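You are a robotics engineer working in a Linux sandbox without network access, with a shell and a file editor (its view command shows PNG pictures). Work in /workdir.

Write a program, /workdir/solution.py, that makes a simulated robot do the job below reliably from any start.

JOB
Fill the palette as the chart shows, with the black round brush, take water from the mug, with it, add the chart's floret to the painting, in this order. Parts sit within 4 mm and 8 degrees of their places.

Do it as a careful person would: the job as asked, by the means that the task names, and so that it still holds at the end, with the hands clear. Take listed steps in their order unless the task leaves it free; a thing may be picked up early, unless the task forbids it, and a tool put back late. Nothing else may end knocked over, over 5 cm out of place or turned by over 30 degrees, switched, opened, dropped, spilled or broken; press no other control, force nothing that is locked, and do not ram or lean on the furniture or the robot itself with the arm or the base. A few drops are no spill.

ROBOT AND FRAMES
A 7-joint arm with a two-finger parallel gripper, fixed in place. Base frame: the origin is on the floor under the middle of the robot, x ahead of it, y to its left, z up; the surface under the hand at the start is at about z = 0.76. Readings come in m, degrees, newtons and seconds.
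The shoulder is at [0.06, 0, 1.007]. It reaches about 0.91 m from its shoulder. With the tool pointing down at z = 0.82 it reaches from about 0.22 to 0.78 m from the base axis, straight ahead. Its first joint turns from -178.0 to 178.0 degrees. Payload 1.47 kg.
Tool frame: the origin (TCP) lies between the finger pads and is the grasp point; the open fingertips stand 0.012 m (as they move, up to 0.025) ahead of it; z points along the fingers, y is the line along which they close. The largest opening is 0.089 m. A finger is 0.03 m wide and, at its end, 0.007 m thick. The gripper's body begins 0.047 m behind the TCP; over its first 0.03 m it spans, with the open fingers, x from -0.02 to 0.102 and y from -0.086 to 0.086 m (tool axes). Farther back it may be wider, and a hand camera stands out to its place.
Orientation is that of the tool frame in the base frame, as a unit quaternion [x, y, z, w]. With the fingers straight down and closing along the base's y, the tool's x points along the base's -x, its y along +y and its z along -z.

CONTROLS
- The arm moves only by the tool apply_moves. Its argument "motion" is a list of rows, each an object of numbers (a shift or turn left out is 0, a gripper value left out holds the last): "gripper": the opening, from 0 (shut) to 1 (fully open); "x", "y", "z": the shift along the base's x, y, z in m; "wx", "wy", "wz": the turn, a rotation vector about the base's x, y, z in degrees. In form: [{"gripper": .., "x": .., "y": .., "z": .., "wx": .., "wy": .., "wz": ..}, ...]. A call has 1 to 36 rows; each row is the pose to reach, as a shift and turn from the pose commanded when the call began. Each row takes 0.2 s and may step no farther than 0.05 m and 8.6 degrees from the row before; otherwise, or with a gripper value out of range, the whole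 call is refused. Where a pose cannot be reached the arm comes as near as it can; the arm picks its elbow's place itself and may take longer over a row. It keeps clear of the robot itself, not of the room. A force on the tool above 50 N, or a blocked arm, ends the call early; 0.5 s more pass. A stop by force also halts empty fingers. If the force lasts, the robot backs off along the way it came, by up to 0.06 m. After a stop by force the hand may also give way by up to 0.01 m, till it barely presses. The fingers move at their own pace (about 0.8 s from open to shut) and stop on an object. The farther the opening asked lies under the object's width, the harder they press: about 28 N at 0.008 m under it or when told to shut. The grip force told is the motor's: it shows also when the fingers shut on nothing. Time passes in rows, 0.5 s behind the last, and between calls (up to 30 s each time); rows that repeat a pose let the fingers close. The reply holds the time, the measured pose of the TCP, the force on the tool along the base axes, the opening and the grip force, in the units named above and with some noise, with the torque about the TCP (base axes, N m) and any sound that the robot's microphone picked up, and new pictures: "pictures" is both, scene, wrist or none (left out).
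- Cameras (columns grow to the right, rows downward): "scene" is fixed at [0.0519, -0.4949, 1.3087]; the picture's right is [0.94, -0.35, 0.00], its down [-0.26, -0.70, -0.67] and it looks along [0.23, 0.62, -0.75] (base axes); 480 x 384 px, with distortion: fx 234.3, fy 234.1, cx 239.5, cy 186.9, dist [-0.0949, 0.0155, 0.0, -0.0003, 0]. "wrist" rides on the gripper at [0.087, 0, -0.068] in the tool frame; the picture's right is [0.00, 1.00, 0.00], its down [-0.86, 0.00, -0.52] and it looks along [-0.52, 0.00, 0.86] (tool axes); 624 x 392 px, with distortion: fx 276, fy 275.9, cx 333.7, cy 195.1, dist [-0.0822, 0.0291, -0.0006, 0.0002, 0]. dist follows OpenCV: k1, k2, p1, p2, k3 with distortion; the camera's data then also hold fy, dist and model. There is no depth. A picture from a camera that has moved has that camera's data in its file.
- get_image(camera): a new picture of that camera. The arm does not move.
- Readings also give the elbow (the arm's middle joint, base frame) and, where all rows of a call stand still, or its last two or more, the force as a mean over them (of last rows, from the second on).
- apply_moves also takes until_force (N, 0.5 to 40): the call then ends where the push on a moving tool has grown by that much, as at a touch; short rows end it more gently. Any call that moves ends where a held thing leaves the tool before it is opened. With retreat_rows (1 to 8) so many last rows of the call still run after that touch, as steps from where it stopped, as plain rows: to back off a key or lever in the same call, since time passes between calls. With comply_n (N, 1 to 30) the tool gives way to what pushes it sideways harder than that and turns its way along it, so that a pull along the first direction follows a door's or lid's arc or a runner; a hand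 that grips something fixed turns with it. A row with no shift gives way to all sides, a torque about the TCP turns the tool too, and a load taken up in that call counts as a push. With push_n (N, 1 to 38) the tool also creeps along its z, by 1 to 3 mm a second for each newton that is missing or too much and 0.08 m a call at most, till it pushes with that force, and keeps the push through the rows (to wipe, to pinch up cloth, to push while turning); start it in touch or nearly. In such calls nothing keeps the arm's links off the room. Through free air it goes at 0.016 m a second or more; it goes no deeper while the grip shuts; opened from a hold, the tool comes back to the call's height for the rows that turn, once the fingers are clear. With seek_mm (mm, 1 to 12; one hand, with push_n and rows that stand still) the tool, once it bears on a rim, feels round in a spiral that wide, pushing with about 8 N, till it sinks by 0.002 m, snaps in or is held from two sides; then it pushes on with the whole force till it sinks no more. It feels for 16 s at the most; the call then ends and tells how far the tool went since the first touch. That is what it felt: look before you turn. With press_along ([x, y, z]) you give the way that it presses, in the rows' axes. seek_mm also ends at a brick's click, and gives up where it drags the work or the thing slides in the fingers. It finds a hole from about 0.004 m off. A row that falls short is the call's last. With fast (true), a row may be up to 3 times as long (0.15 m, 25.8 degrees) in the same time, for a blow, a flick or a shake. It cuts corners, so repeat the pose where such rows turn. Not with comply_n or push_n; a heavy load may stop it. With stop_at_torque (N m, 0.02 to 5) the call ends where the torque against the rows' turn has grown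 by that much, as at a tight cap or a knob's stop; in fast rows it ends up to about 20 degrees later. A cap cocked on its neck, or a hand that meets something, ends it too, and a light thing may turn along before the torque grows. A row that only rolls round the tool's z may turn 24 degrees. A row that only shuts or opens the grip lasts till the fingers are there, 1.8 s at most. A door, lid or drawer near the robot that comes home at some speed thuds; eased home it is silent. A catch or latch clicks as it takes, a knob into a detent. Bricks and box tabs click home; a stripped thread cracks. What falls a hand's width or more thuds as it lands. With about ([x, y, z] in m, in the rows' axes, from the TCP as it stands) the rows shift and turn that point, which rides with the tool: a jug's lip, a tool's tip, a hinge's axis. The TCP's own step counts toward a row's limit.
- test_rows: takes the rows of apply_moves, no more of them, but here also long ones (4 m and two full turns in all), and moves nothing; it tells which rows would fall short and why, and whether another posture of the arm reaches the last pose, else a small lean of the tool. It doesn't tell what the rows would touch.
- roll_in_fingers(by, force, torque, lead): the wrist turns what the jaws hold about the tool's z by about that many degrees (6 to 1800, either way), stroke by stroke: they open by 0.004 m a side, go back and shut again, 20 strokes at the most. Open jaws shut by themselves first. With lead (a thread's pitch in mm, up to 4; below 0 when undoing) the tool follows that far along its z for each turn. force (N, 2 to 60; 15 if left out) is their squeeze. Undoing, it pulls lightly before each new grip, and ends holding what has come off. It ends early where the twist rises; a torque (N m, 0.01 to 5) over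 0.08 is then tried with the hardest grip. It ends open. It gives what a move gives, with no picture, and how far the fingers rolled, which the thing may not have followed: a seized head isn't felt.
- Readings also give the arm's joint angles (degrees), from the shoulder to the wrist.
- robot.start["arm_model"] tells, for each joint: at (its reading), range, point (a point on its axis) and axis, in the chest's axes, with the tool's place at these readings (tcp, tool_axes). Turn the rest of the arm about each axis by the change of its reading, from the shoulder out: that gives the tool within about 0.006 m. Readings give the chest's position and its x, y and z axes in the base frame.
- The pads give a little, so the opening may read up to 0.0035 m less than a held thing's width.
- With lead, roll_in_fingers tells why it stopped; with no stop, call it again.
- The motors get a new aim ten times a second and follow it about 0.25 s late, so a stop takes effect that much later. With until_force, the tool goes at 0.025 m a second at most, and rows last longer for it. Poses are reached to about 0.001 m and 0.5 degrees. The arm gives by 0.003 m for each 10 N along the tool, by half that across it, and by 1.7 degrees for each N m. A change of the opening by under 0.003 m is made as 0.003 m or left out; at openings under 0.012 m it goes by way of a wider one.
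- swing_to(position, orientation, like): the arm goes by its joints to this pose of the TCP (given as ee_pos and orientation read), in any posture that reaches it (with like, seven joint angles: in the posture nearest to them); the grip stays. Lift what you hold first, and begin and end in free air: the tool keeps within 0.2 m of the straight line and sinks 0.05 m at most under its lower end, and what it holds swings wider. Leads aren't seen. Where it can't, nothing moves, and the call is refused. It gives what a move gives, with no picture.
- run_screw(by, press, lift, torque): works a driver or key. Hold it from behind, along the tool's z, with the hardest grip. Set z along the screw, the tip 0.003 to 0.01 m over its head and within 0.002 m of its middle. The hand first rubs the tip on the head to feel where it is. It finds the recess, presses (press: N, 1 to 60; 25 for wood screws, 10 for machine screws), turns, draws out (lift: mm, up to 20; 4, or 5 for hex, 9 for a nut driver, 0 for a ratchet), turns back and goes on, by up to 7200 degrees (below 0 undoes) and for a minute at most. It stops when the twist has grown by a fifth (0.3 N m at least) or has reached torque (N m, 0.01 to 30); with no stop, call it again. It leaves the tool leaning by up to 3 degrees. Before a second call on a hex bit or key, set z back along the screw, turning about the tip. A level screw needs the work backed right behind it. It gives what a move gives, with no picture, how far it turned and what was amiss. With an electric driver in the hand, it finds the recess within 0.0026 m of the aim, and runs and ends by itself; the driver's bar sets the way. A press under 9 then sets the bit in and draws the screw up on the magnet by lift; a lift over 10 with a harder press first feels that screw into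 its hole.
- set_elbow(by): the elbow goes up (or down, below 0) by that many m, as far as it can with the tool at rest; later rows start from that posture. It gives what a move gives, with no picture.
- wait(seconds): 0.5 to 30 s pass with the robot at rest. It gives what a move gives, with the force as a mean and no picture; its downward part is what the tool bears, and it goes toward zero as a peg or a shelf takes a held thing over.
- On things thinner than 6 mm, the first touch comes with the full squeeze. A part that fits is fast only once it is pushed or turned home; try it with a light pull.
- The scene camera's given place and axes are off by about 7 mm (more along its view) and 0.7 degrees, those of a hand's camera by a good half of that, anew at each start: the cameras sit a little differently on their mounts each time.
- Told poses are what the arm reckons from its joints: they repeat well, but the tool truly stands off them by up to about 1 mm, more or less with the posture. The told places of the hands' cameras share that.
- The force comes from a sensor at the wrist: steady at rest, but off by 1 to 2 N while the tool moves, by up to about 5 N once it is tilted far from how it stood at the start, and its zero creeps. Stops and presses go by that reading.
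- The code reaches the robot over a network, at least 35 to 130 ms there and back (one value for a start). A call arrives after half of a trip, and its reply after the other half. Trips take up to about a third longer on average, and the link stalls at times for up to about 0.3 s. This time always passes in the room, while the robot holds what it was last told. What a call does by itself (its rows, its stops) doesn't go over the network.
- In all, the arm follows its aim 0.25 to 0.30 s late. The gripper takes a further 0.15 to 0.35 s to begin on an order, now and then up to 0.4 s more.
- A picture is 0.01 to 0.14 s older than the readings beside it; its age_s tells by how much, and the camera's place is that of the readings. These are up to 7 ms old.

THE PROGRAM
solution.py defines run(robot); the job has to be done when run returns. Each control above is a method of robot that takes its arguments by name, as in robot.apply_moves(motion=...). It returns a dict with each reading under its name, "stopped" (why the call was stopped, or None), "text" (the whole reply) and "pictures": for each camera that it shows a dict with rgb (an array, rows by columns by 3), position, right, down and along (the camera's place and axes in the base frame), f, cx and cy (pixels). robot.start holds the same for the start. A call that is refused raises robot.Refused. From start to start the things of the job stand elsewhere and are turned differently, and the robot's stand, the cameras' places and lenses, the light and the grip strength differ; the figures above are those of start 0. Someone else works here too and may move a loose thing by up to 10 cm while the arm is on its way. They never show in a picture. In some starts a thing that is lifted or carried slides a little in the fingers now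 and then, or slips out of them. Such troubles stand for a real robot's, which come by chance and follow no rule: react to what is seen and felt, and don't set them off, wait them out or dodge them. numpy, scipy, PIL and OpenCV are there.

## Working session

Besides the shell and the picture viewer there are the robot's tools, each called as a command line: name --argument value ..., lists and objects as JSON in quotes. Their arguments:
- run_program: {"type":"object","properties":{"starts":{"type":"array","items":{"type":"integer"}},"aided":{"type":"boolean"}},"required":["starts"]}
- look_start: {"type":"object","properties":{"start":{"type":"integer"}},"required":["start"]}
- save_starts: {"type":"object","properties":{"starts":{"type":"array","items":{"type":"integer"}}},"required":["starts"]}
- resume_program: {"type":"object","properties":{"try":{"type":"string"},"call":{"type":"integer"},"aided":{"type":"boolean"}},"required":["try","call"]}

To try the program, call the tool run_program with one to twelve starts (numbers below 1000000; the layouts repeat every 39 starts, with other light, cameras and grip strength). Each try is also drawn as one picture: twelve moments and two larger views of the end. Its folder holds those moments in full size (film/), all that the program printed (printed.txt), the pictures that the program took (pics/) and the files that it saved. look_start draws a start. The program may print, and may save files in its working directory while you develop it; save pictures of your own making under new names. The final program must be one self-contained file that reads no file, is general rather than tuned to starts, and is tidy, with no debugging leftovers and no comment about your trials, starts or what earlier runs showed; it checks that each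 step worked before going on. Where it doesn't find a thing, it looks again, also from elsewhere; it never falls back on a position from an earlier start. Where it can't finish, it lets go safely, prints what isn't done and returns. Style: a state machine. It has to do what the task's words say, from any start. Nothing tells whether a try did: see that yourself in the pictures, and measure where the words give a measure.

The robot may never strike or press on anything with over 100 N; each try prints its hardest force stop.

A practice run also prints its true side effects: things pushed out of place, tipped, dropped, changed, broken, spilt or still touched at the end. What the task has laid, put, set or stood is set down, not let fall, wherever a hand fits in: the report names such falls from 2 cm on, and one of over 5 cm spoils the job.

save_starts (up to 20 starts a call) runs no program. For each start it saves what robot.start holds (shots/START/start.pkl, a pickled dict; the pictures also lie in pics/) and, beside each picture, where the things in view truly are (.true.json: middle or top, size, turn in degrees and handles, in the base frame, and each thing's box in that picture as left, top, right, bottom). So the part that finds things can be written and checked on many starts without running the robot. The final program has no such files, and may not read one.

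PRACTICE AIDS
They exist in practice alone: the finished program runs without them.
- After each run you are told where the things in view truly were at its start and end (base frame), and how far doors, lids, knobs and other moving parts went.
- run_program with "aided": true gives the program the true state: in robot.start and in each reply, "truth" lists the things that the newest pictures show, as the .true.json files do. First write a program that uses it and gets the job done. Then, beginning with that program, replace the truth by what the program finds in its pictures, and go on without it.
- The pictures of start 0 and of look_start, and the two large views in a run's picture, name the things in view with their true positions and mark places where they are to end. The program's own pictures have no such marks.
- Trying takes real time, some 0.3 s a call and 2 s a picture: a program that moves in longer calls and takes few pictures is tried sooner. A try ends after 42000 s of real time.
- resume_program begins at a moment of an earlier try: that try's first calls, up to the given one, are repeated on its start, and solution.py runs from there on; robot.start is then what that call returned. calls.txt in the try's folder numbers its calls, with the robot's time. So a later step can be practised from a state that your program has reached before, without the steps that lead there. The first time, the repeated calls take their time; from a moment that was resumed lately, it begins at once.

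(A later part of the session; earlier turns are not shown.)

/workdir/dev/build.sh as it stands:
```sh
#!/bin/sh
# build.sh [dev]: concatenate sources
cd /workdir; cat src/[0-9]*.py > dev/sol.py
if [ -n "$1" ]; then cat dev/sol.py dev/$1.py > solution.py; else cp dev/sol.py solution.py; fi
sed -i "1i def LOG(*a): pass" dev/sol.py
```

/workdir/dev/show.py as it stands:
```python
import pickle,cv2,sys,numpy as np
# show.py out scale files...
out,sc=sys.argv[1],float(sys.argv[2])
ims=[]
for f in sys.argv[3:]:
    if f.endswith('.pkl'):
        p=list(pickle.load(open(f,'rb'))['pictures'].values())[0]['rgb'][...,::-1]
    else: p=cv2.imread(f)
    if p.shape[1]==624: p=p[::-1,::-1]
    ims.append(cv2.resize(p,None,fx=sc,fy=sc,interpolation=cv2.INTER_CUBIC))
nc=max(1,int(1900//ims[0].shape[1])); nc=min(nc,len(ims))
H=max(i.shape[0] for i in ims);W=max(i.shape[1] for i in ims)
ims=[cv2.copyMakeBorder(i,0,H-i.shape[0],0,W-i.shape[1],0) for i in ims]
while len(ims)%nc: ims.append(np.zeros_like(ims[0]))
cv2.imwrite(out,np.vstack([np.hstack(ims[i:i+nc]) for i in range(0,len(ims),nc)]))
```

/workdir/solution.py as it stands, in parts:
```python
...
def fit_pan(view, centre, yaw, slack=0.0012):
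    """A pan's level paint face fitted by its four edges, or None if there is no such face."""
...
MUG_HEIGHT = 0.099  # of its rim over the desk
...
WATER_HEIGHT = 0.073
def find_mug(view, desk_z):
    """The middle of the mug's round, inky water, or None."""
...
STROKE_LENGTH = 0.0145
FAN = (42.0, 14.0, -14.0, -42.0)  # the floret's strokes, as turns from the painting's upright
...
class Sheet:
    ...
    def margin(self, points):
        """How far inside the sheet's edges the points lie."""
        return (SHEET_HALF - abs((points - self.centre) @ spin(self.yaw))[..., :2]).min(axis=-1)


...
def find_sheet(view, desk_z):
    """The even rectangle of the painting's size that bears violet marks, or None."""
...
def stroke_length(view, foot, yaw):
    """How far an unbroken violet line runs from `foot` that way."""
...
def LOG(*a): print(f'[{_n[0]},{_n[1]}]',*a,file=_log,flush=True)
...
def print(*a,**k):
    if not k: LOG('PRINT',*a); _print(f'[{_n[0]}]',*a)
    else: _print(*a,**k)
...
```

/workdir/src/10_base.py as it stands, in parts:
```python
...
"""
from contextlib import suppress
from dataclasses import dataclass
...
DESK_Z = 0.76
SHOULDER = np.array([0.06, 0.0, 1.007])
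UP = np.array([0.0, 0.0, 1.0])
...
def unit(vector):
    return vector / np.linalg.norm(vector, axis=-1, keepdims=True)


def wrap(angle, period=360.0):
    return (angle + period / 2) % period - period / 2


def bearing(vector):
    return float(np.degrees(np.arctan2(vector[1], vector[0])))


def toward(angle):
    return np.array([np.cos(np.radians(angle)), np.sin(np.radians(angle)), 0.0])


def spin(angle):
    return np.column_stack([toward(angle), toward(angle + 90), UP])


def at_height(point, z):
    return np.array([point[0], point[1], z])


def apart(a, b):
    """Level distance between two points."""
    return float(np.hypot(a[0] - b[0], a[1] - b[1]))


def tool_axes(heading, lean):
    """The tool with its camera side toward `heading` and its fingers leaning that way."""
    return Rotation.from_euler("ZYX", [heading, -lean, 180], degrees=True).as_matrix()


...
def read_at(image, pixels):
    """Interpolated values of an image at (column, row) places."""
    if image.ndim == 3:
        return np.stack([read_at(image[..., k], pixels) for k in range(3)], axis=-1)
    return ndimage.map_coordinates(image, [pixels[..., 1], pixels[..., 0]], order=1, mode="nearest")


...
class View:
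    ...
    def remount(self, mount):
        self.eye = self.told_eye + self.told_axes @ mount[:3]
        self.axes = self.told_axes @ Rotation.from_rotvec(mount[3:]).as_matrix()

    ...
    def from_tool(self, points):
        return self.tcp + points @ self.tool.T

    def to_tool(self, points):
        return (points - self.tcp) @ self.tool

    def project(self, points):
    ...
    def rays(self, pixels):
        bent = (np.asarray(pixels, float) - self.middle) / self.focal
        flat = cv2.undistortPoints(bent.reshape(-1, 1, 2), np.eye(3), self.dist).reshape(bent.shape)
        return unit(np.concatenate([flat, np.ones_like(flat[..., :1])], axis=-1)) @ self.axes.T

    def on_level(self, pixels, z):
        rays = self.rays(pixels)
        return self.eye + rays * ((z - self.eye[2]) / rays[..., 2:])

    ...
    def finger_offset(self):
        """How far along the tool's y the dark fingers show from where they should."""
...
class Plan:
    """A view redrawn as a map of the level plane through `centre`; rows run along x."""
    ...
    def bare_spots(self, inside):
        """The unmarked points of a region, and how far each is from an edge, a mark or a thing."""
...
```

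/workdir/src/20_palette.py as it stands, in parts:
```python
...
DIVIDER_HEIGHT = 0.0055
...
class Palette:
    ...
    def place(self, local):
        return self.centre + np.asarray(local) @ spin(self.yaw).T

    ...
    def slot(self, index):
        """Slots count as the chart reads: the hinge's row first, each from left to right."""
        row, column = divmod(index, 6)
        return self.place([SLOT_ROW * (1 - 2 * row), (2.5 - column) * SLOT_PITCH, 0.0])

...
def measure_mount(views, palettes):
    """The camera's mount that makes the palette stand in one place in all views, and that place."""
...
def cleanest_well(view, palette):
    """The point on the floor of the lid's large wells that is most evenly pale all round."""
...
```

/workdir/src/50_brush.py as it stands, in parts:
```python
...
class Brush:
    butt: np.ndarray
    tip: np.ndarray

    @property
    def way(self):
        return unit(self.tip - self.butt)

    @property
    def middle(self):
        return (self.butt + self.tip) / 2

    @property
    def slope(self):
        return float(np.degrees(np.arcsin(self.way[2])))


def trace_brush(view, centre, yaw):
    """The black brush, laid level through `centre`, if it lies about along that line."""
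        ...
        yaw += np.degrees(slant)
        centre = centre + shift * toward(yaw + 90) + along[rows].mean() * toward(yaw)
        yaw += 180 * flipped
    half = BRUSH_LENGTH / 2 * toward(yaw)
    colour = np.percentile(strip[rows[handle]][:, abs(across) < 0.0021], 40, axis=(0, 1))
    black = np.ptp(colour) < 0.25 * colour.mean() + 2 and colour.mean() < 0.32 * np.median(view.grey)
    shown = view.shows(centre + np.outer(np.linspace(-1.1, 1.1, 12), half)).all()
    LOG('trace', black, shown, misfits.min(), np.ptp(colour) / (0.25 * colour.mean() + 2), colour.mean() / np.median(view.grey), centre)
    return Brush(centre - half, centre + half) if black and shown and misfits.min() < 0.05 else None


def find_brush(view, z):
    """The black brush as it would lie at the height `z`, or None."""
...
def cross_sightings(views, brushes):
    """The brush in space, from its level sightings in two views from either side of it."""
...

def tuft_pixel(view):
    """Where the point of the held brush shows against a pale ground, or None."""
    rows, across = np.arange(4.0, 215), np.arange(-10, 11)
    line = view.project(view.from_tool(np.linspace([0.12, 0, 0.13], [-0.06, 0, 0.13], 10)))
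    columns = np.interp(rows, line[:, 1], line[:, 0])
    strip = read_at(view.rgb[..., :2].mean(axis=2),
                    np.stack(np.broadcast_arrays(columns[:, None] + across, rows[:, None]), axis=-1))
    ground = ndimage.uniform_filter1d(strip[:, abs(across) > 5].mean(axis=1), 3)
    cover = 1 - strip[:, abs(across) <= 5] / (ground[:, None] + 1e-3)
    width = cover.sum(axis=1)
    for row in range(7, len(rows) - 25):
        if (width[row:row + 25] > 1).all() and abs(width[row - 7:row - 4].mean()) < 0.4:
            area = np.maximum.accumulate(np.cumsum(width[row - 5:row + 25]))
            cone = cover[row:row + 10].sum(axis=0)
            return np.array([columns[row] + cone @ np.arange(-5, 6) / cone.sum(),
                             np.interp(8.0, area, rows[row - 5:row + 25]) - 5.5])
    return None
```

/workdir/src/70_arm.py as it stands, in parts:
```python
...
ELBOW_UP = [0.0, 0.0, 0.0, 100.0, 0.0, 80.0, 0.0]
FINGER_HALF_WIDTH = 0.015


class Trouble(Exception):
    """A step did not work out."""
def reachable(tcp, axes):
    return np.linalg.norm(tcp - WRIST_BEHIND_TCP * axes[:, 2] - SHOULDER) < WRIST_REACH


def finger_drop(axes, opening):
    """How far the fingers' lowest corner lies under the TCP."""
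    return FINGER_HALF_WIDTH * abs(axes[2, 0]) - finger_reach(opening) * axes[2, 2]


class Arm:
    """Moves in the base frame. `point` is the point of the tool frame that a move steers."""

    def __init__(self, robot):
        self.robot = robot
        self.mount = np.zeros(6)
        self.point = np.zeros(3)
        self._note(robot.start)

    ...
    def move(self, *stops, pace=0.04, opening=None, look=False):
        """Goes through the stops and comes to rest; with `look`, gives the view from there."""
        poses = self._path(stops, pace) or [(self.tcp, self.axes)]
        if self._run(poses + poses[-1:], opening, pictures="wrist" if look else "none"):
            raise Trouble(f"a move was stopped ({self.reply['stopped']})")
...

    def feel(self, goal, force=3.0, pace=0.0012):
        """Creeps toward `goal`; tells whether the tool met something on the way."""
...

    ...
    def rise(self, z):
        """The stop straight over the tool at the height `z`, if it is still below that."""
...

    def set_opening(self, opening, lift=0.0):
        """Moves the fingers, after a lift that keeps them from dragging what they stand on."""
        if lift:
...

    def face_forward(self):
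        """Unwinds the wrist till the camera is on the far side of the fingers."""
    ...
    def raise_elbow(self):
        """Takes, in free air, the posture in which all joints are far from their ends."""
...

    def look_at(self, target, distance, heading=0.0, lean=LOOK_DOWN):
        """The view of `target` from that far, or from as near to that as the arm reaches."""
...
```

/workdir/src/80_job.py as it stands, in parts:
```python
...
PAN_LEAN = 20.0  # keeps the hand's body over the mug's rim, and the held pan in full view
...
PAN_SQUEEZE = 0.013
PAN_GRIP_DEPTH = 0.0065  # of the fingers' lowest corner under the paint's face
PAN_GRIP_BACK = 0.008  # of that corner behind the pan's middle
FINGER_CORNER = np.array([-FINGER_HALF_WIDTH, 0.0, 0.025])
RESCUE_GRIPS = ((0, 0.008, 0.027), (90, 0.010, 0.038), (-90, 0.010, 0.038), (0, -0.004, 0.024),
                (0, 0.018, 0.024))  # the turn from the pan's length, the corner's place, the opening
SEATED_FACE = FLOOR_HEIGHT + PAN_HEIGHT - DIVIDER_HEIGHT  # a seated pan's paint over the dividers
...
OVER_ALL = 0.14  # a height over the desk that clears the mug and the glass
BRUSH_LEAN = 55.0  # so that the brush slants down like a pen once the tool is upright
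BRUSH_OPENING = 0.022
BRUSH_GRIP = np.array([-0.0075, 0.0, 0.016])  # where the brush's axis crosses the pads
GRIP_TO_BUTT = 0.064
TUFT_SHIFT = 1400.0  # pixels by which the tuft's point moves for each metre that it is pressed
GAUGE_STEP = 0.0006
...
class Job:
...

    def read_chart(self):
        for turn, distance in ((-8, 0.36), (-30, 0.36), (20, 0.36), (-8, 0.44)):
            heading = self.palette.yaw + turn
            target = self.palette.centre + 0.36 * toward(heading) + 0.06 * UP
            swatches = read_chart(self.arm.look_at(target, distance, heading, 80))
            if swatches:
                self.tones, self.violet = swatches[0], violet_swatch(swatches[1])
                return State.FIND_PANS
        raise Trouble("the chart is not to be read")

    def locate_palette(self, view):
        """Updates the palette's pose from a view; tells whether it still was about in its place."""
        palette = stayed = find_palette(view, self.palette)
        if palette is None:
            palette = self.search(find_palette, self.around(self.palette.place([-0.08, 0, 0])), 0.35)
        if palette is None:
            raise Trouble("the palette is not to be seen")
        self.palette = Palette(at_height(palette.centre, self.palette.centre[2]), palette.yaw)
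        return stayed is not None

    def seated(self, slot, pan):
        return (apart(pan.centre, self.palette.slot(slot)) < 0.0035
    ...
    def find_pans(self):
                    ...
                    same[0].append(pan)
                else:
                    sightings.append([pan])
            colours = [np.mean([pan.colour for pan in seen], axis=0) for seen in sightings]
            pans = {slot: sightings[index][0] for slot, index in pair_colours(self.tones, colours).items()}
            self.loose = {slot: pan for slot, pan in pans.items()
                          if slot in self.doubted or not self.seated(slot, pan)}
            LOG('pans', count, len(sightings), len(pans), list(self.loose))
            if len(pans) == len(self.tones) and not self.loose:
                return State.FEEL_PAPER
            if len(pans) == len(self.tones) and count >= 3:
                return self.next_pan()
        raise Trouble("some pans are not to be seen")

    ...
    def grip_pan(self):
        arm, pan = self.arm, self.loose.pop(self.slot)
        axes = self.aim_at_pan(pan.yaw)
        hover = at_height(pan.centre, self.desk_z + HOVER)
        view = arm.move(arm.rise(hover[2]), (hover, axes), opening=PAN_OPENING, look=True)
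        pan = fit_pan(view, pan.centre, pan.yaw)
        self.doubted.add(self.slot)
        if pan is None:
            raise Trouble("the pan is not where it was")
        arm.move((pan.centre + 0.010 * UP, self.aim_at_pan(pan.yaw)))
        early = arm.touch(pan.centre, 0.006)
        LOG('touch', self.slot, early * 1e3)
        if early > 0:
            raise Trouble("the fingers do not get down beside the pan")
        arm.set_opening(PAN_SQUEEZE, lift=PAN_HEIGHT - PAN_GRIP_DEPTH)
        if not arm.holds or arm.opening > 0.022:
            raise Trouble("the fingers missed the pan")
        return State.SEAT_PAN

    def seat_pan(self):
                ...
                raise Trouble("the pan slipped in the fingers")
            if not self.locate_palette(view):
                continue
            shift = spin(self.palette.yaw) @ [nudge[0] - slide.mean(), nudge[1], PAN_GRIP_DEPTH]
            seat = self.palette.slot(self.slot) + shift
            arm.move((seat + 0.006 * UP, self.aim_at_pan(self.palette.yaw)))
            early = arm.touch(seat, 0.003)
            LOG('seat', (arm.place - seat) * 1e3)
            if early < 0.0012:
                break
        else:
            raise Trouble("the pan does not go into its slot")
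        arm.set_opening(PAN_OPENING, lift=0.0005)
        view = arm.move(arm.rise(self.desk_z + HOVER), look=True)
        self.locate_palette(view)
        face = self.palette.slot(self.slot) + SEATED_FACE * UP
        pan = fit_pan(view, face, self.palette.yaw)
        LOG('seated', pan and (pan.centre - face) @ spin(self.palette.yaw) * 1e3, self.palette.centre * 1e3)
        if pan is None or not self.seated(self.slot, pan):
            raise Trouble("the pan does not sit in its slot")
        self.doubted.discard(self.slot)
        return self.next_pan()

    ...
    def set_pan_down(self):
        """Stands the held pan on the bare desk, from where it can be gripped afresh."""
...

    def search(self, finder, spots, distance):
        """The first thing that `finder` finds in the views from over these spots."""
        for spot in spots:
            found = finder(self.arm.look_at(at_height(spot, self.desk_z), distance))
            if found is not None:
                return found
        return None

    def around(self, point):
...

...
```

```bash
cd /workdir && python3 - <<'E'
s=open('src/50_brush.py').read()
s=s.replace('misfits.min() < 0.05','misfits.min() < 0.07')
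a=s.index('def tuft_pixel')
s=s[:a]+'''def tuft_pixel(view, near):
    """Where the point of the held brush shows against a pale ground, or None."""
    rows, across = np.arange(4.0, 215), np.arange(-10, 11)
    line = view.project(view.from_tool(np.linspace([0.12, 0, 0.13], [-0.06, 0, 0.13], 10)))
    columns = np.interp(rows, line[:, 1], line[:, 0])
    strip = read_at(view.rgb[..., :2].mean(axis=2),
                    np.stack(np.broadcast_arrays(columns[:, None] + across, rows[:, None]), axis=-1))
    ground = ndimage.uniform_filter1d(strip[:, abs(across) > 5].mean(axis=1), 3)
    cover = 1 - strip[:, abs(across) <= 5] / (ground[:, None] + 1e-3)
    width = cover.sum(axis=1)
    points = [row for row in range(7, len(rows) - 12)
              if width[row - 1] <= 1 < width[row:row + 10].min() and abs(width[row - 7:row - 4].mean()) < 0.4
              and width[row + 2] < 4.5 and cover[row:row + 12].max() > 0.4]
    if not points:
        return None
    row = min(points, key=lambda row: abs(rows[row] - near[1]))
    area = np.maximum.accumulate(np.cumsum(width[row - 4:row + 12]))
    cone = cover[row:row + 10].sum(axis=0)
    return np.array([columns[row] + cone @ np.arange(-5, 6) / cone.sum(),
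                     np.interp(8.0, area, rows[row - 4:row + 12]) - 5.0])


'''
open('src/50_brush.py','w').write(s)

s=open('src/70_arm.py').read()
a=s.index('def finger_drop'); b=s.index('class Arm')
s=s[:a]+s[b:]
s=s.replace('FINGER_HALF_WIDTH = 0.015\n','FINGER_CORNER = np.array([-0.015, 0.0, 0.025])  # the fingers\' lowest edge when the tool leans\n')
open('src/70_arm.py','w').write(s)

s=open('src/80_job.py').read()
s=s.replace('FINGER_CORNER = np.array([-FINGER_HALF_WIDTH, 0.0, 0.025])\n','')
a=s.index('TUFT_SHIFT ='); b=s.index('    def read_chart')
s=s[:a]+'''STEADY = 0.0014  # the brush's point is seen again within this, unless it has slid
PRESS = 0.0018  # how far the tuft is pressed onto the paper
TRIES = 4  # of each step


class State(Enum):
    FIND_PALETTE = auto()
    MEASURE_CAMERA = auto()
    READ_CHART = auto()
    FIND_PANS = auto()
    GRIP_PAN = auto()
    SEAT_PAN = auto()
    RESCUE_PAN = auto()
    SET_PAN_DOWN = auto()
    FEEL_PAPER = auto()
    GRIP_BRUSH = auto()
    WET_BRUSH = auto()
    LOAD_BRUSH = auto()
    GAUGE_TUFT = auto()
    PLAN_FLORET = auto()
    PAINT_STROKE = auto()
    PUT_BRUSH_BACK = auto()
    LET_GO = auto()
    RETREAT = auto()
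    DONE = auto()


PAN_STATES = (State.FIND_PANS, State.GRIP_PAN, State.SEAT_PAN, State.RESCUE_PAN, State.SET_PAN_DOWN)
BRUSH_STATES = (State.WET_BRUSH, State.LOAD_BRUSH, State.GAUGE_TUFT, State.PLAN_FLORET,
                State.PAINT_STROKE, State.PUT_BRUSH_BACK)


class Job:
    """Each state is the method of its name; it gives the next state or raises Trouble."""

    def __init__(self, robot):
        self.arm = Arm(robot)
        self.troubles = Counter()
        self.survey = None
        self.palette = None
        self.desk_touches = []
        self.tones = None  # the chart's colours, slot by slot
        self.violet = None  # the violet pan's slot
        self.loose = {}  # the pans that are yet to be seated, by their slots
        self.doubted = set()  # slots whose pans may lie askew
        self.slot = None
        self.rescues = 0
        self.spare = None  # a bare place on the desk
        self.filled = False
        self.sheet = None
        self.foot = None  # of the floret
        self.brush_rest = None  # the brush as it first lay
        self.grip = self.tip = None  # of the held brush, in the tool frame
        self.wet = False
        self.strokes = list(FAN)
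        self.brush_out = False

    @property
    def desk_z(self):
        return float(np.median(self.desk_touches or [DESK_Z]))

    def recover(self, state):
        """The state that follows trouble in `state`."""
        self.troubles[state, self.slot] += 1
        if state in (State.LET_GO, State.RETREAT):
            return State(state.value + 1)
        if self.troubles[state, self.slot] >= TRIES:
            return State.LET_GO
        if state is State.MEASURE_CAMERA:
            return State.FIND_PALETTE
        if state in PAN_STATES:
            return State.SET_PAN_DOWN if self.arm.holds else State.FIND_PANS
        if state in BRUSH_STATES and not self.arm.holds:
            return State.GRIP_BRUSH
        if state in (State.GRIP_BRUSH, State.PAINT_STROKE) and self.arm.holds:
            return State.WET_BRUSH if self.strokes else State.PUT_BRUSH_BACK
        return state

    def undone(self):
        steps = {"filling the palette": not self.filled, "taking water from the mug": not self.wet,
                 "painting the floret": self.strokes, "putting the brush back": self.brush_out}
        return [step for step, left in steps.items() if left]

    # ---- looking about

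    def search(self, finder, near, distance):
        """The first thing that `finder` finds in views from over `near` and from round about it."""
        for x, y in ((0, 0), (-0.06, 0.1), (-0.06, -0.12), (-0.16, 0), (0, 0.24), (0, -0.26), (-0.28, 0)):
            found = finder(self.arm.look_at(at_height(near + [x, y, 0], self.desk_z), distance))
            if found is not None:
                return found
        return None

    def find_palette(self):
        arm = self.arm
        arm.face_forward()
        arm.set_opening(PAN_SQUEEZE)
        for x, y in ((0.5, 0.04), (0.55, 0.25), (0.55, -0.2), (0.7, 0.0), (0.38, 0.0)):
            self.survey = arm.look_at(np.array([x, y, DESK_Z]), 0.35)
            self.palette = find_palette(self.survey)
            if self.palette:
                return State.MEASURE_CAMERA
        raise Trouble("the palette is not to be seen")

    def measure_camera(self):
        """Fits the camera's mount to four views of the palette, a touch on it and the fingers."""
        arm = self.arm
        views, palettes = [], []
        for turn, lean in ((0, 40), (-65, 0), (65, 0), (0, PAN_LEAN)):
            views.append(arm.look_at(self.palette.centre, 0.19, self.palette.yaw + turn, lean))
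            palettes.append(find_palette(views[-1], self.palette))
            if palettes[-1] is None:
                raise Trouble("the palette is not where it was")
        mount, palette, play = measure_mount(views, palettes)
        if play > 0.0025:
            raise Trouble("the views of the palette disagree")
        arm.raise_elbow()
        arm.mount, arm.point = mount, FINGER_CORNER
        rail = palette.place([-0.0023, 0.0, 0.0])
        arm.move((rail + 0.007 * UP, tool_axes(palette.yaw, PAN_LEAN)))
        if not arm.feel(rail - 0.006 * UP):
            raise Trouble("the palette is not to be felt")
        self.palette = Palette(at_height(palette.centre, arm.place[2]), palette.yaw)
        self.desk_touches = [arm.place[2] - DIVIDER_HEIGHT]
        arm.mount[:3] += (arm.place[2] - palette.centre[2]) * views[-1].told_axes[2]
        self.survey.remount(arm.mount)
        LOG('fing', self.survey.finger_offset() * 1e3, 'dz', (arm.place[2] - palette.centre[2]) * 1e3)
        arm.mount[0] -= self.survey.finger_offset()
        LOG('cal', arm.mount * 1e3, palette.centre * 1e3, palette.yaw, play, arm.place[2])
        return State.READ_CHART

'''+s[b:]
s=s.replace('''            palette = self.search(find_palette, self.around(self.palette.place([-0.08, 0, 0])), 0.35)''','''            palette = self.search(find_palette, self.palette.place([-0.08, 0, 0]), 0.35)''')
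s=s.replace('''        self.palette = Palette(at_height(palette.centre, self.palette.centre[2]), palette.yaw)
        return stayed is not None

''','''        self.palette = Palette(at_height(palette.centre, self.desk_z + DIVIDER_HEIGHT), palette.yaw)
        return stayed is not None

    # ---- filling the palette

''')
s=s.replace('''            if len(pans) == len(self.tones) and not self.loose:
                return State.FEEL_PAPER
''','''            self.filled = len(pans) == len(self.tones) and not self.loose
            if self.filled:
                return State.FEEL_PAPER if self.strokes else State.RETREAT
''')
s=s.replace('''            raise Trouble("the fingers do not get down beside the pan")
''','''            raise Trouble("the fingers do not get down beside the pan")
        self.desk_touches.append(arm.place[2] - PAN_GRIP_DEPTH)
''')
s=s.replace("if early < 0.0012:","if early < 0.0013:")
s=s.replace("pan = fit_pan(view, face, self.palette.yaw)","pan = fit_pan(view, face, self.palette.yaw, slack=0.002)")
a=s.index('    def search(self, finder, spots')
s=s[:a]+'''    # ---- taking up the brush

    def locate_sheet(self):
        """The painting, and a map of it."""
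        def finder(view):
            sheet = find_sheet(view, self.desk_z)
            return (sheet, Plan(view, sheet.centre, 0.11, 0.001)) if sheet else None

        found = self.search(finder, self.palette.place([0.16, -0.07, 0]), 0.32)
        if found is None:
            raise Trouble("the painting is not to be seen")
        return found

    def bare_paper(self, sheet, plan):
        """The roomiest bare spot of the painting that an upright tool reaches."""
        points, room = plan.bare_spots(sheet.margin(plan.points) > 0)
        too_far = np.maximum(np.linalg.norm((points - SHOULDER)[:, :2], axis=1) - 0.72, 0)
        if self.brush_rest:
            room = np.minimum(room, abs(np.cross(points - self.brush_rest.butt, self.brush_rest.way)[:, 2]))
        best = (room - 0.5 * too_far).argmax()
        LOG('sheet', sheet.centre * 1e3, sheet.yaw, points[best] * 1e3, room[best])
        if room[best] < 0.02:
            raise Trouble("the painting has no bare place for the floret")
        return points[best]

    def feel_paper(self):
        arm = self.arm
        sheet, plan = self.locate_sheet()
        spot = self.bare_paper(sheet, plan)
        arm.point = FINGER_CORNER
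        arm.move((spot + 0.05 * UP, tool_axes(bearing(spot), PAN_LEAN)), (spot + 0.008 * UP, None),
                 opening=PAN_SQUEEZE)
        if not arm.feel(spot - 0.010 * UP) or arm.place[2] > spot[2] + 0.005:
            raise Trouble("the paper is not to be felt")
        LOG('paper', arm.place * 1e3, self.desk_z * 1e3)
        self.sheet = Sheet(at_height(sheet.centre, arm.place[2]), sheet.yaw)
        self.foot = at_height(spot, arm.place[2])
        return State.GRIP_BRUSH

    def locate_brush(self):
        z = self.desk_z + 0.013
        brush = self.search(lambda view: find_brush(view, z), self.palette.place([0.1, 0.0, 0]), 0.3)
        if brush is None:
            raise Trouble("the black brush is not to be seen")
        return brush

    def grip_brush(self):
        arm = self.arm
        arm.move(arm.rise(self.desk_z + OVER_ALL), opening=PAN_SQUEEZE)
        brush = self.locate_brush()
        heading = wrap(bearing(brush.way), 180)
        views = [arm.look_at(brush.middle + spin(heading) @ [-0.058, side, 0], 0.27, heading)
                 for side in (-0.085, 0.085)]
        sightings = [trace_brush(view, brush.middle, heading) for view in views]
        if not all(sightings):
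            raise Trouble("the brush is not where it was")
        brush = cross_sightings(views, sightings)
        LOG('brush', brush.butt * 1e3, brush.tip * 1e3)
        grip = brush.butt + GRIP_TO_BUTT * brush.way
        axes = tool_axes(bearing(brush.way), BRUSH_LEAN)
        arm.point = BRUSH_GRIP
        arm.move((at_height(grip, arm.place[2]), axes), (grip + 0.022 * UP, None), opening=BRUSH_OPENING)
        met = arm.feel(grip, pace=0.002)
        LOG('gripb', met, (arm.place - grip) * 1e3)
        if arm.place[2] > grip[2] + 0.010:
            raise Trouble("the fingers do not get down beside the brush")
        arm.set_opening(0.0, lift=0.001 * met)
        if not arm.holds:
            raise Trouble("the fingers missed the brush")
        self.brush_rest, self.brush_out = self.brush_rest or brush, True
        self.grip, self.tip = (np.array([grip, brush.tip]) - arm.tcp) @ arm.axes * [1, 0, 1]
        arm.move(arm.rise(self.desk_z + 0.06), pace=0.015)
        return State.WET_BRUSH if self.strokes else State.PUT_BRUSH_BACK

    def carry_tuft(self, goal, axes):
        """Takes the brush's point up, across and down to `goal`, and looks."""
        arm = self.arm
        arm.point = self.tip
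        z = max(goal[2], arm.place[2])
        view = arm.move(arm.rise(z), (at_height(goal, z), axes), (goal, None), pace=0.03, look=True)
        if not arm.holds:
            raise Trouble("the brush slipped out of the fingers")
        return view

    def sight_tuft(self, goal, heading):
        """Finds the brush's point anew, over pale ground about `goal`; tells how far it has slid."""
        for x, y in ((0, 0), (0, 0.014), (0, -0.014), (0.025, 0), (0.05, 0.014), (-0.02, 0.028)):
            view = self.carry_tuft(goal + spin(heading) @ [x, y, 0], tool_axes(heading, 0))
            pixel = tuft_pixel(view, view.project(self.arm.place))
            if pixel is not None:
                break
        else:
            raise Trouble("the brush's point is not to be seen")
        eye, ray = view.to_tool(view.eye), view.rays(pixel) @ view.tool
        nearest = eye + (self.grip - eye) @ ray * ray
        tip = nearest + ray * np.sqrt(abs(sum((self.tip - self.grip) ** 2 - (nearest - self.grip) ** 2)))
        slid = np.linalg.norm(tip - self.tip)
        LOG('tuft', pixel, tip * 1e3, slid * 1e3)
        if slid > STEADY:
            self.arm.point = self.tip = tip
        return slid

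    # ---- water and paint

    def wet_brush(self):
        arm = self.arm
        self.sight_tuft(self.foot + 0.045 * UP, self.sheet.yaw)
        mug = self.palette.place([0.2, -0.15, 0])
        for _ in range(2):
            mug = self.search(lambda view: find_mug(view, self.desk_z), mug, 0.34)
            if mug is None:
                raise Trouble("the mug is not to be seen")
        entry = at_height(mug, self.desk_z + MUG_HEIGHT + 0.03)
        for lean in range(0, 20, 3):
            axes = tool_axes(bearing(mug - SHOULDER), lean)
            way = axes @ unit(self.tip - self.grip)
            sunk = MUG_HEIGHT - WATER_HEIGHT + 0.016
            dip = at_height(mug - way / way[2] * (sunk / 2 + 0.002), self.desk_z + MUG_HEIGHT - sunk)
            if all(reachable(point - axes @ self.tip, axes) for point in (dip, entry)):
                break
        seen = find_mug(self.carry_tuft(entry, axes), self.desk_z)
        LOG('mug', mug * 1e3, lean, None if seen is None else seen * 1e3)
        if seen is None or apart(seen, mug) > 0.008:
            raise Trouble("the mug is not where it was")
        met = arm.feel(dip, pace=0.004)
        arm.move(look=True)
        LOG('dip', met, (arm.place - dip) * 1e3)
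        self.wet = not met and arm.place[2] < dip[2] + 0.004
        arm.move((entry, None), pace=0.01)
        if not self.wet:
            raise Trouble("the tuft did not get into the water")
        if self.sight_tuft(self.foot + 0.045 * UP, self.sheet.yaw) > 0.012:
            raise Trouble("the brush slid and may have missed the water")
        return State.LOAD_BRUSH

    def over_lid(self):
        """The view from over the palette's lid, with the palette located in it."""
        for _ in range(2):
            view = self.carry_tuft(self.palette.place([0.09, -0.03, 0.045]), tool_axes(self.palette.yaw, 0))
            if self.locate_palette(view):
                return view
        raise Trouble("the palette is not where it was")

    def load_brush(self):
        self.over_lid()
        face = self.palette.slot(self.violet) + SEATED_FACE * UP
        rub = [(face + spin(self.palette.yaw) @ [x, 0, z], None)
               for x, z in ((0.007, 0.004), (0.004, -0.003), (-0.007, -0.003), (-0.007, 0.004))]
        self.arm.move((face + 0.02 * UP, None))
        self.arm.move(*rub * 2, pace=0.003)
        return State.GAUGE_TUFT

    def gauge_tuft(self):
        """Finds the height of the brush's point by lowering it till it dabs the palette's lid."""
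        arm = self.arm
        well = cleanest_well(self.over_lid(), self.palette)
        self.sight_tuft(well + 0.03 * UP, self.palette.yaw)
        pixels, heights = [], []
        for height in (0.011, *np.arange(0.004, -0.008, -0.0008)):
            view = arm.move((well + height * UP, tool_axes(self.palette.yaw, 0)), look=True)
            pixels.append(tuft_pixel(view, view.project(arm.place)))
            heights.append(arm.place[2] - well[2])
            LOG('  g', round(heights[-1] * 1e3, 2), pixels[-1])
            if pixels[0] is None:
                raise Trouble("the brush's point is not to be seen")
            if pixels[-1] is None or abs(pixels[-1] - pixels[0]).max() > 0.9:
                break
        else:
            raise Trouble("the tuft does not touch the lid")
        free, touching = min(heights[:-1]), heights[-1]
        self.tip = view.to_tool(view.on_level(pixels[0], well[2] - (free - touching) / 2))
        LOG('tip', self.tip * 1e3)
        if free - touching > 0.003:
            raise Trouble("the tuft met the lid early")
        return State.PLAN_FLORET

    # ---- the floret

    def plan_floret(self):
        """Chooses the floret's foot; that of a begun floret goes with the painting."""
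        sheet, plan = self.locate_sheet()
        sheet.centre = at_height(sheet.centre, self.foot[2])
        if len(self.strokes) == len(FAN):
            self.foot = at_height(self.bare_paper(sheet, plan), self.foot[2])
        elif apart(sheet.centre, self.sheet.centre) > 0.005:
            self.foot = sheet.centre + spin(sheet.yaw - self.sheet.yaw) @ (self.foot - self.sheet.centre)
        self.sheet = sheet
        return State.PAINT_STROKE

    def paint_stroke(self):
        """Pulls one stroke down to the foot, with the tuft trailing."""
        arm, yaw = self.arm, self.sheet.yaw + self.strokes[0]
        hover = self.foot - 0.009 * toward(yaw) + 0.03 * UP
        if self.sight_tuft(hover, yaw) > STEADY:
            return State.GAUGE_TUFT
        line = [(self.foot + run * toward(yaw) + z * UP, tool_axes(yaw, 0)) for run, z in (
            (STROKE_LENGTH + 0.004, 0.004), (STROKE_LENGTH - PRESS, -PRESS), (0, -PRESS), (0, 0.004))]
        arm.move(line[0], pace=0.01)
        arm.move(*line[1:3], pace=0.0012)
        LOG('end', (arm.place - self.foot) @ spin(yaw) * 1e3)
        arm.move(*line[3:], pace=0.0012)
        length = stroke_length(self.carry_tuft(hover, tool_axes(yaw, 6)), self.foot, yaw)
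        LOG('stroke', length, arm.reply['joint angles'])
        if length < 0.010:
            raise Trouble("a stroke left too short a line")
        self.strokes.pop(0)
        return State.PAINT_STROKE if self.strokes else State.PUT_BRUSH_BACK

    # ---- clearing away

    def lay_brush(self):
        """Lays the brush where it first lay, butt first, so that the tuft stays off the paper."""
        arm, rest = self.arm, self.brush_rest
        held = self.tip - self.grip
        lean = 91.5 + max(rest.slope, 0) - np.degrees(np.arctan2(held[0], held[2]))
        grip = rest.tip - rest.way * np.linalg.norm(held)
        arm.point = self.grip
        z = max(arm.place[2], self.desk_z + 0.06)
        arm.move(arm.rise(z), (at_height(grip, z), tool_axes(bearing(rest.way), min(lean, 66))),
                 (grip + 0.012 * UP, None), pace=0.02)
        met = arm.feel(grip - 0.012 * UP, force=2.5)
        LOG('down', met, (arm.place - grip) * 1e3, lean)
        arm.set_opening(BRUSH_OPENING)
        arm.move(arm.rise(self.desk_z + 0.06), pace=0.015)

    def put_brush_back(self):
        if self.arm.holds:
            self.sight_tuft(self.foot - 0.009 * toward(self.sheet.yaw) + 0.045 * UP, self.sheet.yaw)
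            self.lay_brush()
        brush, rest = self.locate_brush(), self.brush_rest
        LOG('back', (brush.middle - rest.middle) * 1e3, bearing(brush.way) - bearing(rest.way))
        if apart(brush.middle, rest.middle) > 0.03 or brush.way @ rest.way < 0.94:
            raise Trouble("the brush does not lie in its place")
        self.brush_out = False
        return State.FIND_PANS

    def let_go(self):
        """Sets down what the fingers hold when the job cannot go on."""
        if self.arm.holds and self.brush_out:
            self.lay_brush()
            self.brush_out = False
        elif self.arm.holds:
            self.set_pan_down()
        return State.RETREAT

    def retreat(self):
        self.arm.move(self.arm.rise(self.desk_z + OVER_ALL))
        return State.DONE


def run(robot):
    job, state = Job(robot), State.FIND_PALETTE
    while state is not State.DONE:
        try:
            state = getattr(job, state.name.lower())()
        except (Trouble, robot.Refused) as trouble:
            print(f"{state.name}: {trouble}")
            state = job.recover(state)
    print(f"Not done: {', '.join(job.undone())}." if job.undone() else "The job is done.")
'''
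open('src/80_job.py','w').write(s)
s=open('src/10_base.py').read()
s=s.replace('from contextlib','from collections import Counter\nfrom contextlib')
open('src/10_base.py','w').write(s)
s=open('src/20_palette.py').read()
s=s.replace('''    @property
    def desk_z(self):
        return self.centre[2] - DIVIDER_HEIGHT

''','')
open('src/20_palette.py','w').write(s)
E
grep -n "palette.desk_z\|self.around\|self.spot\|self.mug" src/*; sh dev/build.sh rec; python3 -m pyflakes solution.py 2>/dev/null | head; python3 -c "import ast;ast.parse(open('/workdir/solution.py').read())"
```

```text
(no output)
```

run_program --starts '[1,4]' --aided true

```text
start 1: the program ran to its end; ended at 361 s after 180 calls; force stops 0; side effects: none; picture: runs/013_start1/film.png
truly, at the start (base frame, m): lemon yellow paint pan middle [0.579, 0.175, 0.764], turned -90.0 degrees; yellow ochre paint pan middle [0.558, -0.224, 0.764], turned -112.0 degrees; orange paint pan middle [0.5, -0.247, 0.764], turned -119.0 degrees; scarlet paint pan middle [0.641, 0.211, 0.764], turned -95.0 degrees; rose paint pan middle [0.552, -0.165, 0.764], turned -89.0 degrees; violet paint pan middle [0.631, 0.171, 0.764], turned -89.0 degrees; ultramarine paint pan middle [0.619, -0.24, 0.764], turned -105.0 degrees; turquoise paint pan middle [0.478, 0.232, 0.764], turned -74.0 degrees; sap green paint pan middle [0.607, -0.16, 0.764], turned -92.0 degrees; burnt sienna paint pan middle [0.483, 0.181, 0.764], turned -95.0 degrees; blue grey paint pan middle [0.558, 0.218, 0.764], turned -99.0 degrees; lamp black paint pan middle [0.483, -0.163, 0.764], turned -84.0 degrees; black round brush middle [0.755, -0.056, 0.774], turned -57.0 degrees; marbled mug middle [0.765, -0.218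, 0.812], turned -98.0 degrees; begun flower painting middle [0.799, -0.003, 0.769], its own corners [[0.728, 0.075, 0.769], [0.701, -0.041, 0.769], [0.871, -0.081, 0.769], [0.898, 0.035, 0.769]], 100% lying open; eraser middle [0.58, 0.27, 0.766], turned -20.0 degrees
truly, at the end (base frame, m): lemon yellow paint pan middle [0.614, 0.092, 0.766], turned -101.0 degrees; yellow ochre paint pan middle [0.607, 0.055, 0.766], turned -101.0 degrees; orange paint pan middle [0.599, 0.017, 0.766], turned -101.0 degrees; scarlet paint pan middle [0.594, -0.021, 0.766], turned -101.0 degrees; rose paint pan middle [0.585, -0.059, 0.766], turned -101.0 degrees; violet paint pan middle [0.577, -0.097, 0.766], turned -101.0 degrees; ultramarine paint pan middle [0.575, 0.1, 0.766], turned -102.0 degrees; turquoise paint pan middle [0.568, 0.062, 0.766], turned -101.0 degrees; sap green paint pan middle [0.561, 0.025, 0.766], turned -101.0 degrees; burnt sienna paint pan middle [0.554, -0.013, 0.766], turned -101.0 degrees; blue grey paint pan middle [0.547, -0.051, 0.766], turned -101.0 degrees; lamp black paint pan middle [0.54, -0.091, 0.766], turned -101.0 degrees; black round brush middle [0.756, -0.057, 0.774], turned -56.0 degrees; marbled mug middle [0.765, -0.218, 0.812], turned -98.0 degrees; begun flower painting middle [0.8, -0.003, 0.769], its own corners [[0.729, 0.075, 0.769], [0.701, -0.04, 0.769], [0.871, -0.082, 0.769], [0.899, 0.034, 0.769]], 100% lying open; dark red round brush middle [0.734, -0.165, 0.783], turned -56.0 degrees
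truly, parts that move: palette lid turns from 0 (shut) to 180 (open) degrees: 180 at the start, 180 to 180 on the way, 180 at the end; pad cover turns from 0 (shut) to 184 (open) degrees: -0 at the start, -0 to -0 on the way, -0 at the end; brush tuft turns from 0 (shut) to 75 (open) degrees: 0 at the start, -0.1 to 0 on the way, -0.1 at the end
[54] WET_BRUSH: the mug is not where it was
[58] WET_BRUSH: the mug is not where it was
[62] WET_BRUSH: the mug is not where it was
[66] WET_BRUSH: the mug is not where it was
[66] Not done: taking water from the mug, painting the floret.

start 4: the program ran to its end; ended at 424 s after 211 calls; force stops 0; side effects: none; picture: runs/013_start4/film.png
truly, at the start (base frame, m): lemon yellow paint pan middle [0.566, 0.179, 0.764], turned -96.0 degrees; yellow ochre paint pan middle [0.559, -0.246, 0.764], turned -88.0 degrees; orange paint pan middle [0.482, -0.247, 0.764], turned -60.0 degrees; scarlet paint pan middle [0.628, 0.21, 0.764], turned -94.0 degrees; rose paint pan middle [0.557, -0.192, 0.764], turned -64.0 degrees; violet paint pan middle [0.633, 0.17, 0.764], turned -90.0 degrees; ultramarine paint pan middle [0.625, -0.209, 0.764], turned -83.0 degrees; turquoise paint pan middle [0.485, 0.207, 0.764], turned -74.0 degrees; sap green paint pan middle [0.631, -0.16, 0.764], turned -106.0 degrees; burnt sienna paint pan middle [0.5, 0.158, 0.764], turned -92.0 degrees; blue grey paint pan middle [0.563, 0.221, 0.764], turned -95.0 degrees; lamp black paint pan middle [0.484, -0.16, 0.764], turned -87.0 degrees; black round brush middle [0.755, -0.056, 0.774], turned -57.0 degrees; marbled mug middle [0.784, -0.229, 0.812], turned -85.0 degrees; begun flower painting middle [0.799,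 -0.003, 0.769], its own corners [[0.728, 0.075, 0.769], [0.701, -0.041, 0.769], [0.871, -0.081, 0.769], [0.898, 0.035, 0.769]], 100% lying open; folding palette middle [0.574, 0.003, 0.766], turned -101.0 degrees
truly, at the end (base frame, m): lemon yellow paint pan middle [0.615, 0.094, 0.766], turned -101.0 degrees; yellow ochre paint pan middle [0.607, 0.056, 0.766], turned -101.0 degrees; orange paint pan middle [0.6, 0.018, 0.766], turned -101.0 degrees; scarlet paint pan middle [0.592, -0.019, 0.766], turned -101.0 degrees; rose paint pan middle [0.586, -0.058, 0.766], turned -101.0 degrees; violet paint pan middle [0.578, -0.095, 0.766], turned -101.0 degrees; ultramarine paint pan middle [0.577, 0.101, 0.766], turned -101.0 degrees; turquoise paint pan middle [0.569, 0.063, 0.766], turned -101.0 degrees; sap green paint pan middle [0.562, 0.025, 0.766], turned -101.0 degrees; burnt sienna paint pan middle [0.554, -0.013, 0.766], turned -101.0 degrees; blue grey paint pan middle [0.547, -0.05, 0.766], turned -102.0 degrees; lamp black paint pan middle [0.54, -0.087, 0.766], turned -101.0 degrees; black round brush middle [0.755, -0.057, 0.774], turned -56.0 degrees; marbled mug middle [0.784, -0.229, 0.812], turned -85.0 degrees; begun flower painting middle [0.799, -0.003, 0.769], its own corners [[0.728, 0.075, 0.769], [0.701, -0.041, 0.769], [0.871, -0.081, 0.769], [0.898, 0.035, 0.769]], 100% lying open; folding palette middle [0.577, 0.003, 0.766], turned -101.0 degrees
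truly, parts that move: palette lid turns from 0 (shut) to 180 (open) degrees: 180 at the start, 180 to 180 on the way, 180 at the end; pad cover turns from 0 (shut) to 184 (open) degrees: -0 at the start, -0 to -0 on the way, -0 at the end; brush tuft turns from 0 (shut) to 75 (open) degrees: 0 at the start, -0.3 to 0.7 on the way, 0 at the end
[79] The job is done.
```

```bash
cd /workdir && grep -v "share" runs/013_start1/log.txt | tail -22 | cut -c1-150; echo; grep "seat \|fing\|cal" runs/013_start4/log.txt | cut -c1-100; grep -v share runs/013_start4/log.txt | sed -n '/sheet/,$p' | cut -c1-150; ls runs/013_start4/*.pkl | tail -28 | xargs -n1 basename | tr '\n' ' '; python3 dev/show.py v/a.png 1.0 runs/013_start1/05{3,4}_*.pkl runs/013_start4/05{4,5}_*.pkl runs/013_start4/07{6,8}_*.pkl
```

```text
[46,148] pans 1 12 12 []
[47,149] sheet [799.9   -2.56 769.07] -14.0 [763.9   18.44 769.07] 0.047539457296018856
[47,151] paper [764.12  18.28 769.89] 760.0746747146824
[48,153] trace True True 0.00873329918551419 0.14205298 0.15239556 [ 0.76 -0.05  0.77]
[50,155] trace True True 0.011399917841379252 0.1403854 0.182663 [ 0.76 -0.05  0.77]
[50,155] trace True True 0.009321250813473767 0.19074662 0.14223334 [ 0.76 -0.05  0.77]
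[50,155] brush [ 676.58 -109.45  771.15] [844.18   3.08 775.49]
[50,157] gripb False [ 0.95  0.39 -0.03]
[51,160] tuft [334.77  54.82] [ 75.    -0.2  125.34] 2.2830123584640316
[54,163] mug [ 768.37 -189.81  833.07] 0 [ 766.67 -202.79  833.07]
[54,163] PRINT WET_BRUSH: the mug is not where it was
[55,164] tuft [334.54  57.  ] [ 73.46  -0.17 126.49] 1.920752660216678
[58,167] mug [ 767.92 -190.71  833.07] 3 [ 766.93 -203.25  833.07]
[58,167] PRINT WET_BRUSH: the mug is not where it was
[59,168] tuft [334.38  57.1 ] [ 73.09  -0.11 126.75] 0.454259217063125
[62,171] mug [ 767.52 -190.56  833.07] 3 [ 766.89 -203.04  833.07]
[62,171] PRINT WET_BRUSH: the mug is not where it was
[63,172] tuft [334.45  57.34] [ 73.46  -0.6  126.48] 0.42805373768594274
[66,175] mug [ 767.12 -189.71  833.07] 3 [ 767.19 -203.35  833.07]
[66,175] PRINT WET_BRUSH: the mug is not where it was
[66,177] down True [ 0.07 -0.26 -0.22] 56.48021359159769
[66,180] PRINT Not done: taking water from the mug, painting the floret.

[5,12] fing -0.18815784156322665 dz -1.19387450567765
[5,12] cal [ 2.67  3.39  5.    0.8  -5.83  7.75] [574.88   2.26 765.95] -10.91813430218159 0.0002726
[11,24] seat [1.07 0.44 0.61]
[14,35] seat [-0.01 -0.07  0.4 ]
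[17,46] seat [ 0.39 -0.34  0.22]
[20,57] seat [-0.31  0.17  0.21]
[23,68] seat [ 0.54 -0.33  0.31]
[26,79] seat [ 0.43 -0.32  0.  ]
[29,90] seat [0.36 0.04 0.06]
[32,101] seat [ 0.64  0.75 -0.2 ]
[35,112] seat [-0.19 -0.63 -0.06]
[38,123] seat [-0.21 -0.19  0.28]
[41,134] seat [-0.3   0.3   0.24]
[44,145] seat [0.78 0.63 0.09]
[47,150] sheet [799.33  -4.14 769.29] -14.0 [764.33  16.86 769.29] 0.047539457296018856
[47,152] paper [764.54  15.96 770.46] 760.2857520290362
[48,154] trace True True 0.015128869453986773 0.24050325 0.12769878 [ 0.76 -0.05  0.77]
[50,156] trace True True 0.02007462315664618 0.21884176 0.15352236 [ 0.76 -0.05  0.77]
[50,156] trace True True 0.013584740336698539 0.276218 0.1346166 [ 0.76 -0.05  0.77]
[50,156] brush [ 678.93 -109.57  771.18] [846.49   3.5  775.21]
[50,158] gripb False [-0.38  0.07  0.36]
[51,161] tuft [330.32  43.55] [ 75.42  -0.16 126.8 ] 0.9972525768909036
[55,165] mug [ 785.51 -217.43  833.29] 6 [ 783.9  -214.2   833.29]
[56,167] dip False [ 0.3  -0.12 -0.13]
[57,169] tuft [330.51  43.82] [ 75.56   0.21 126.7 ] 1.1720800163454523
[60,174] tuft [330.62  43.81] [ 75.66  -0.39 126.62] 1.3363267607146085
[61,175]   g 11.01 [330.57  43.48]
[62,176]   g 3.61 [330.63  43.85]
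[63,177]   g 4.06 [330.69  43.76]
[64,178]   g 2.21 [330.75  43.59]
[65,179]   g 1.01 [330.79  43.02]
[66,180]   g 1.41 [330.69  43.24]
[67,181]   g 0.01 [331.15  38.67]
[67,181] tip [ 75.75   0.09 127.9 ]
[68,182] sheet [799.67  -4.29 770.46] -12.0 [766.67  11.71 769.29] 0.050803543183522155
[69,183] tuft [330.37  43.7 ] [ 76.07   0.54 127.66] 0.5936693080224182
[69,185] end [ 0.4  -0.76 -1.84]
[70,187] stroke 0.016 [22.6, 33.2, -35.8, 86.5, 25.5, 63.3, -48.7]
[71,188] tuft [330.56  43.46] [ 76.14   0.21 127.61] 0.4987798650050358
[71,190] end [ 0.08 -0.43 -1.11]
[72,192] stroke 0.0155 [35.8, 32.0, -44.2, 92.2, 25.9, 60.2, -16.9]
[73,193] tuft [330.6   43.53] [ 75.49  -0.22 128.1 ] 0.4538458864477931
[73,195] end [ 0.55  0.53 -1.2 ]
[74,197] stroke 0.0145 [43.2, 37.2, -49.5, 87.9, 27.7, 62.6, 15.5]
[75,198] tuft [330.65  43.62] [ 75.54  -0.36 128.06] 0.5274994715945716
[75,200] end [ 0.17 -1.72 -1.89]
[76,202] stroke 0.0145 [41.6, 47.9, -51.7, 72.3, 32.5, 71.9, 46.0]
[77,203] tuft [330.64  43.79] [ 75.19  -0.06 128.31] 0.7107865071641136
[77,205] down True [0.3  0.03 0.26] 55.845844341917086
[78,208] trace True True 0.018019960202479157 0.29869914 0.12993918 [ 0.76 -0.05  0.77]
[78,208] back [ 0.14 -0.66  0.09] -0.30691187480252324
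[79,210] pans 1 12 12 []
[79,211] PRINT The job is done.
052_wet_brush.pkl 053_wet_brush.pkl 054_wet_brush.pkl 055_wet_brush.pkl 056_wet_brush.pkl 057_wet_brush.pkl 058_load_brush.pkl 059_gauge_tuft.pkl 060_gauge_tuft.pkl 061_gauge_tuft.pkl 062_gauge_tuft.pkl 063_gauge_tuft.pkl 064_gauge_tuft.pkl 065_gauge_tuft.pkl 066_gauge_tuft.pkl 067_gauge_tuft.pkl 068_plan_floret.pkl 069_paint_stroke.pkl 070_paint_stroke.pkl 071_paint_stroke.pkl 072_paint_stroke.pkl 073_paint_stroke.pkl 074_paint_stroke.pkl 075_paint_stroke.pkl 076_paint_stroke.pkl 077_put_brush_back.pkl 078_put_brush_back.pkl 079_find_pans.pkl 
```

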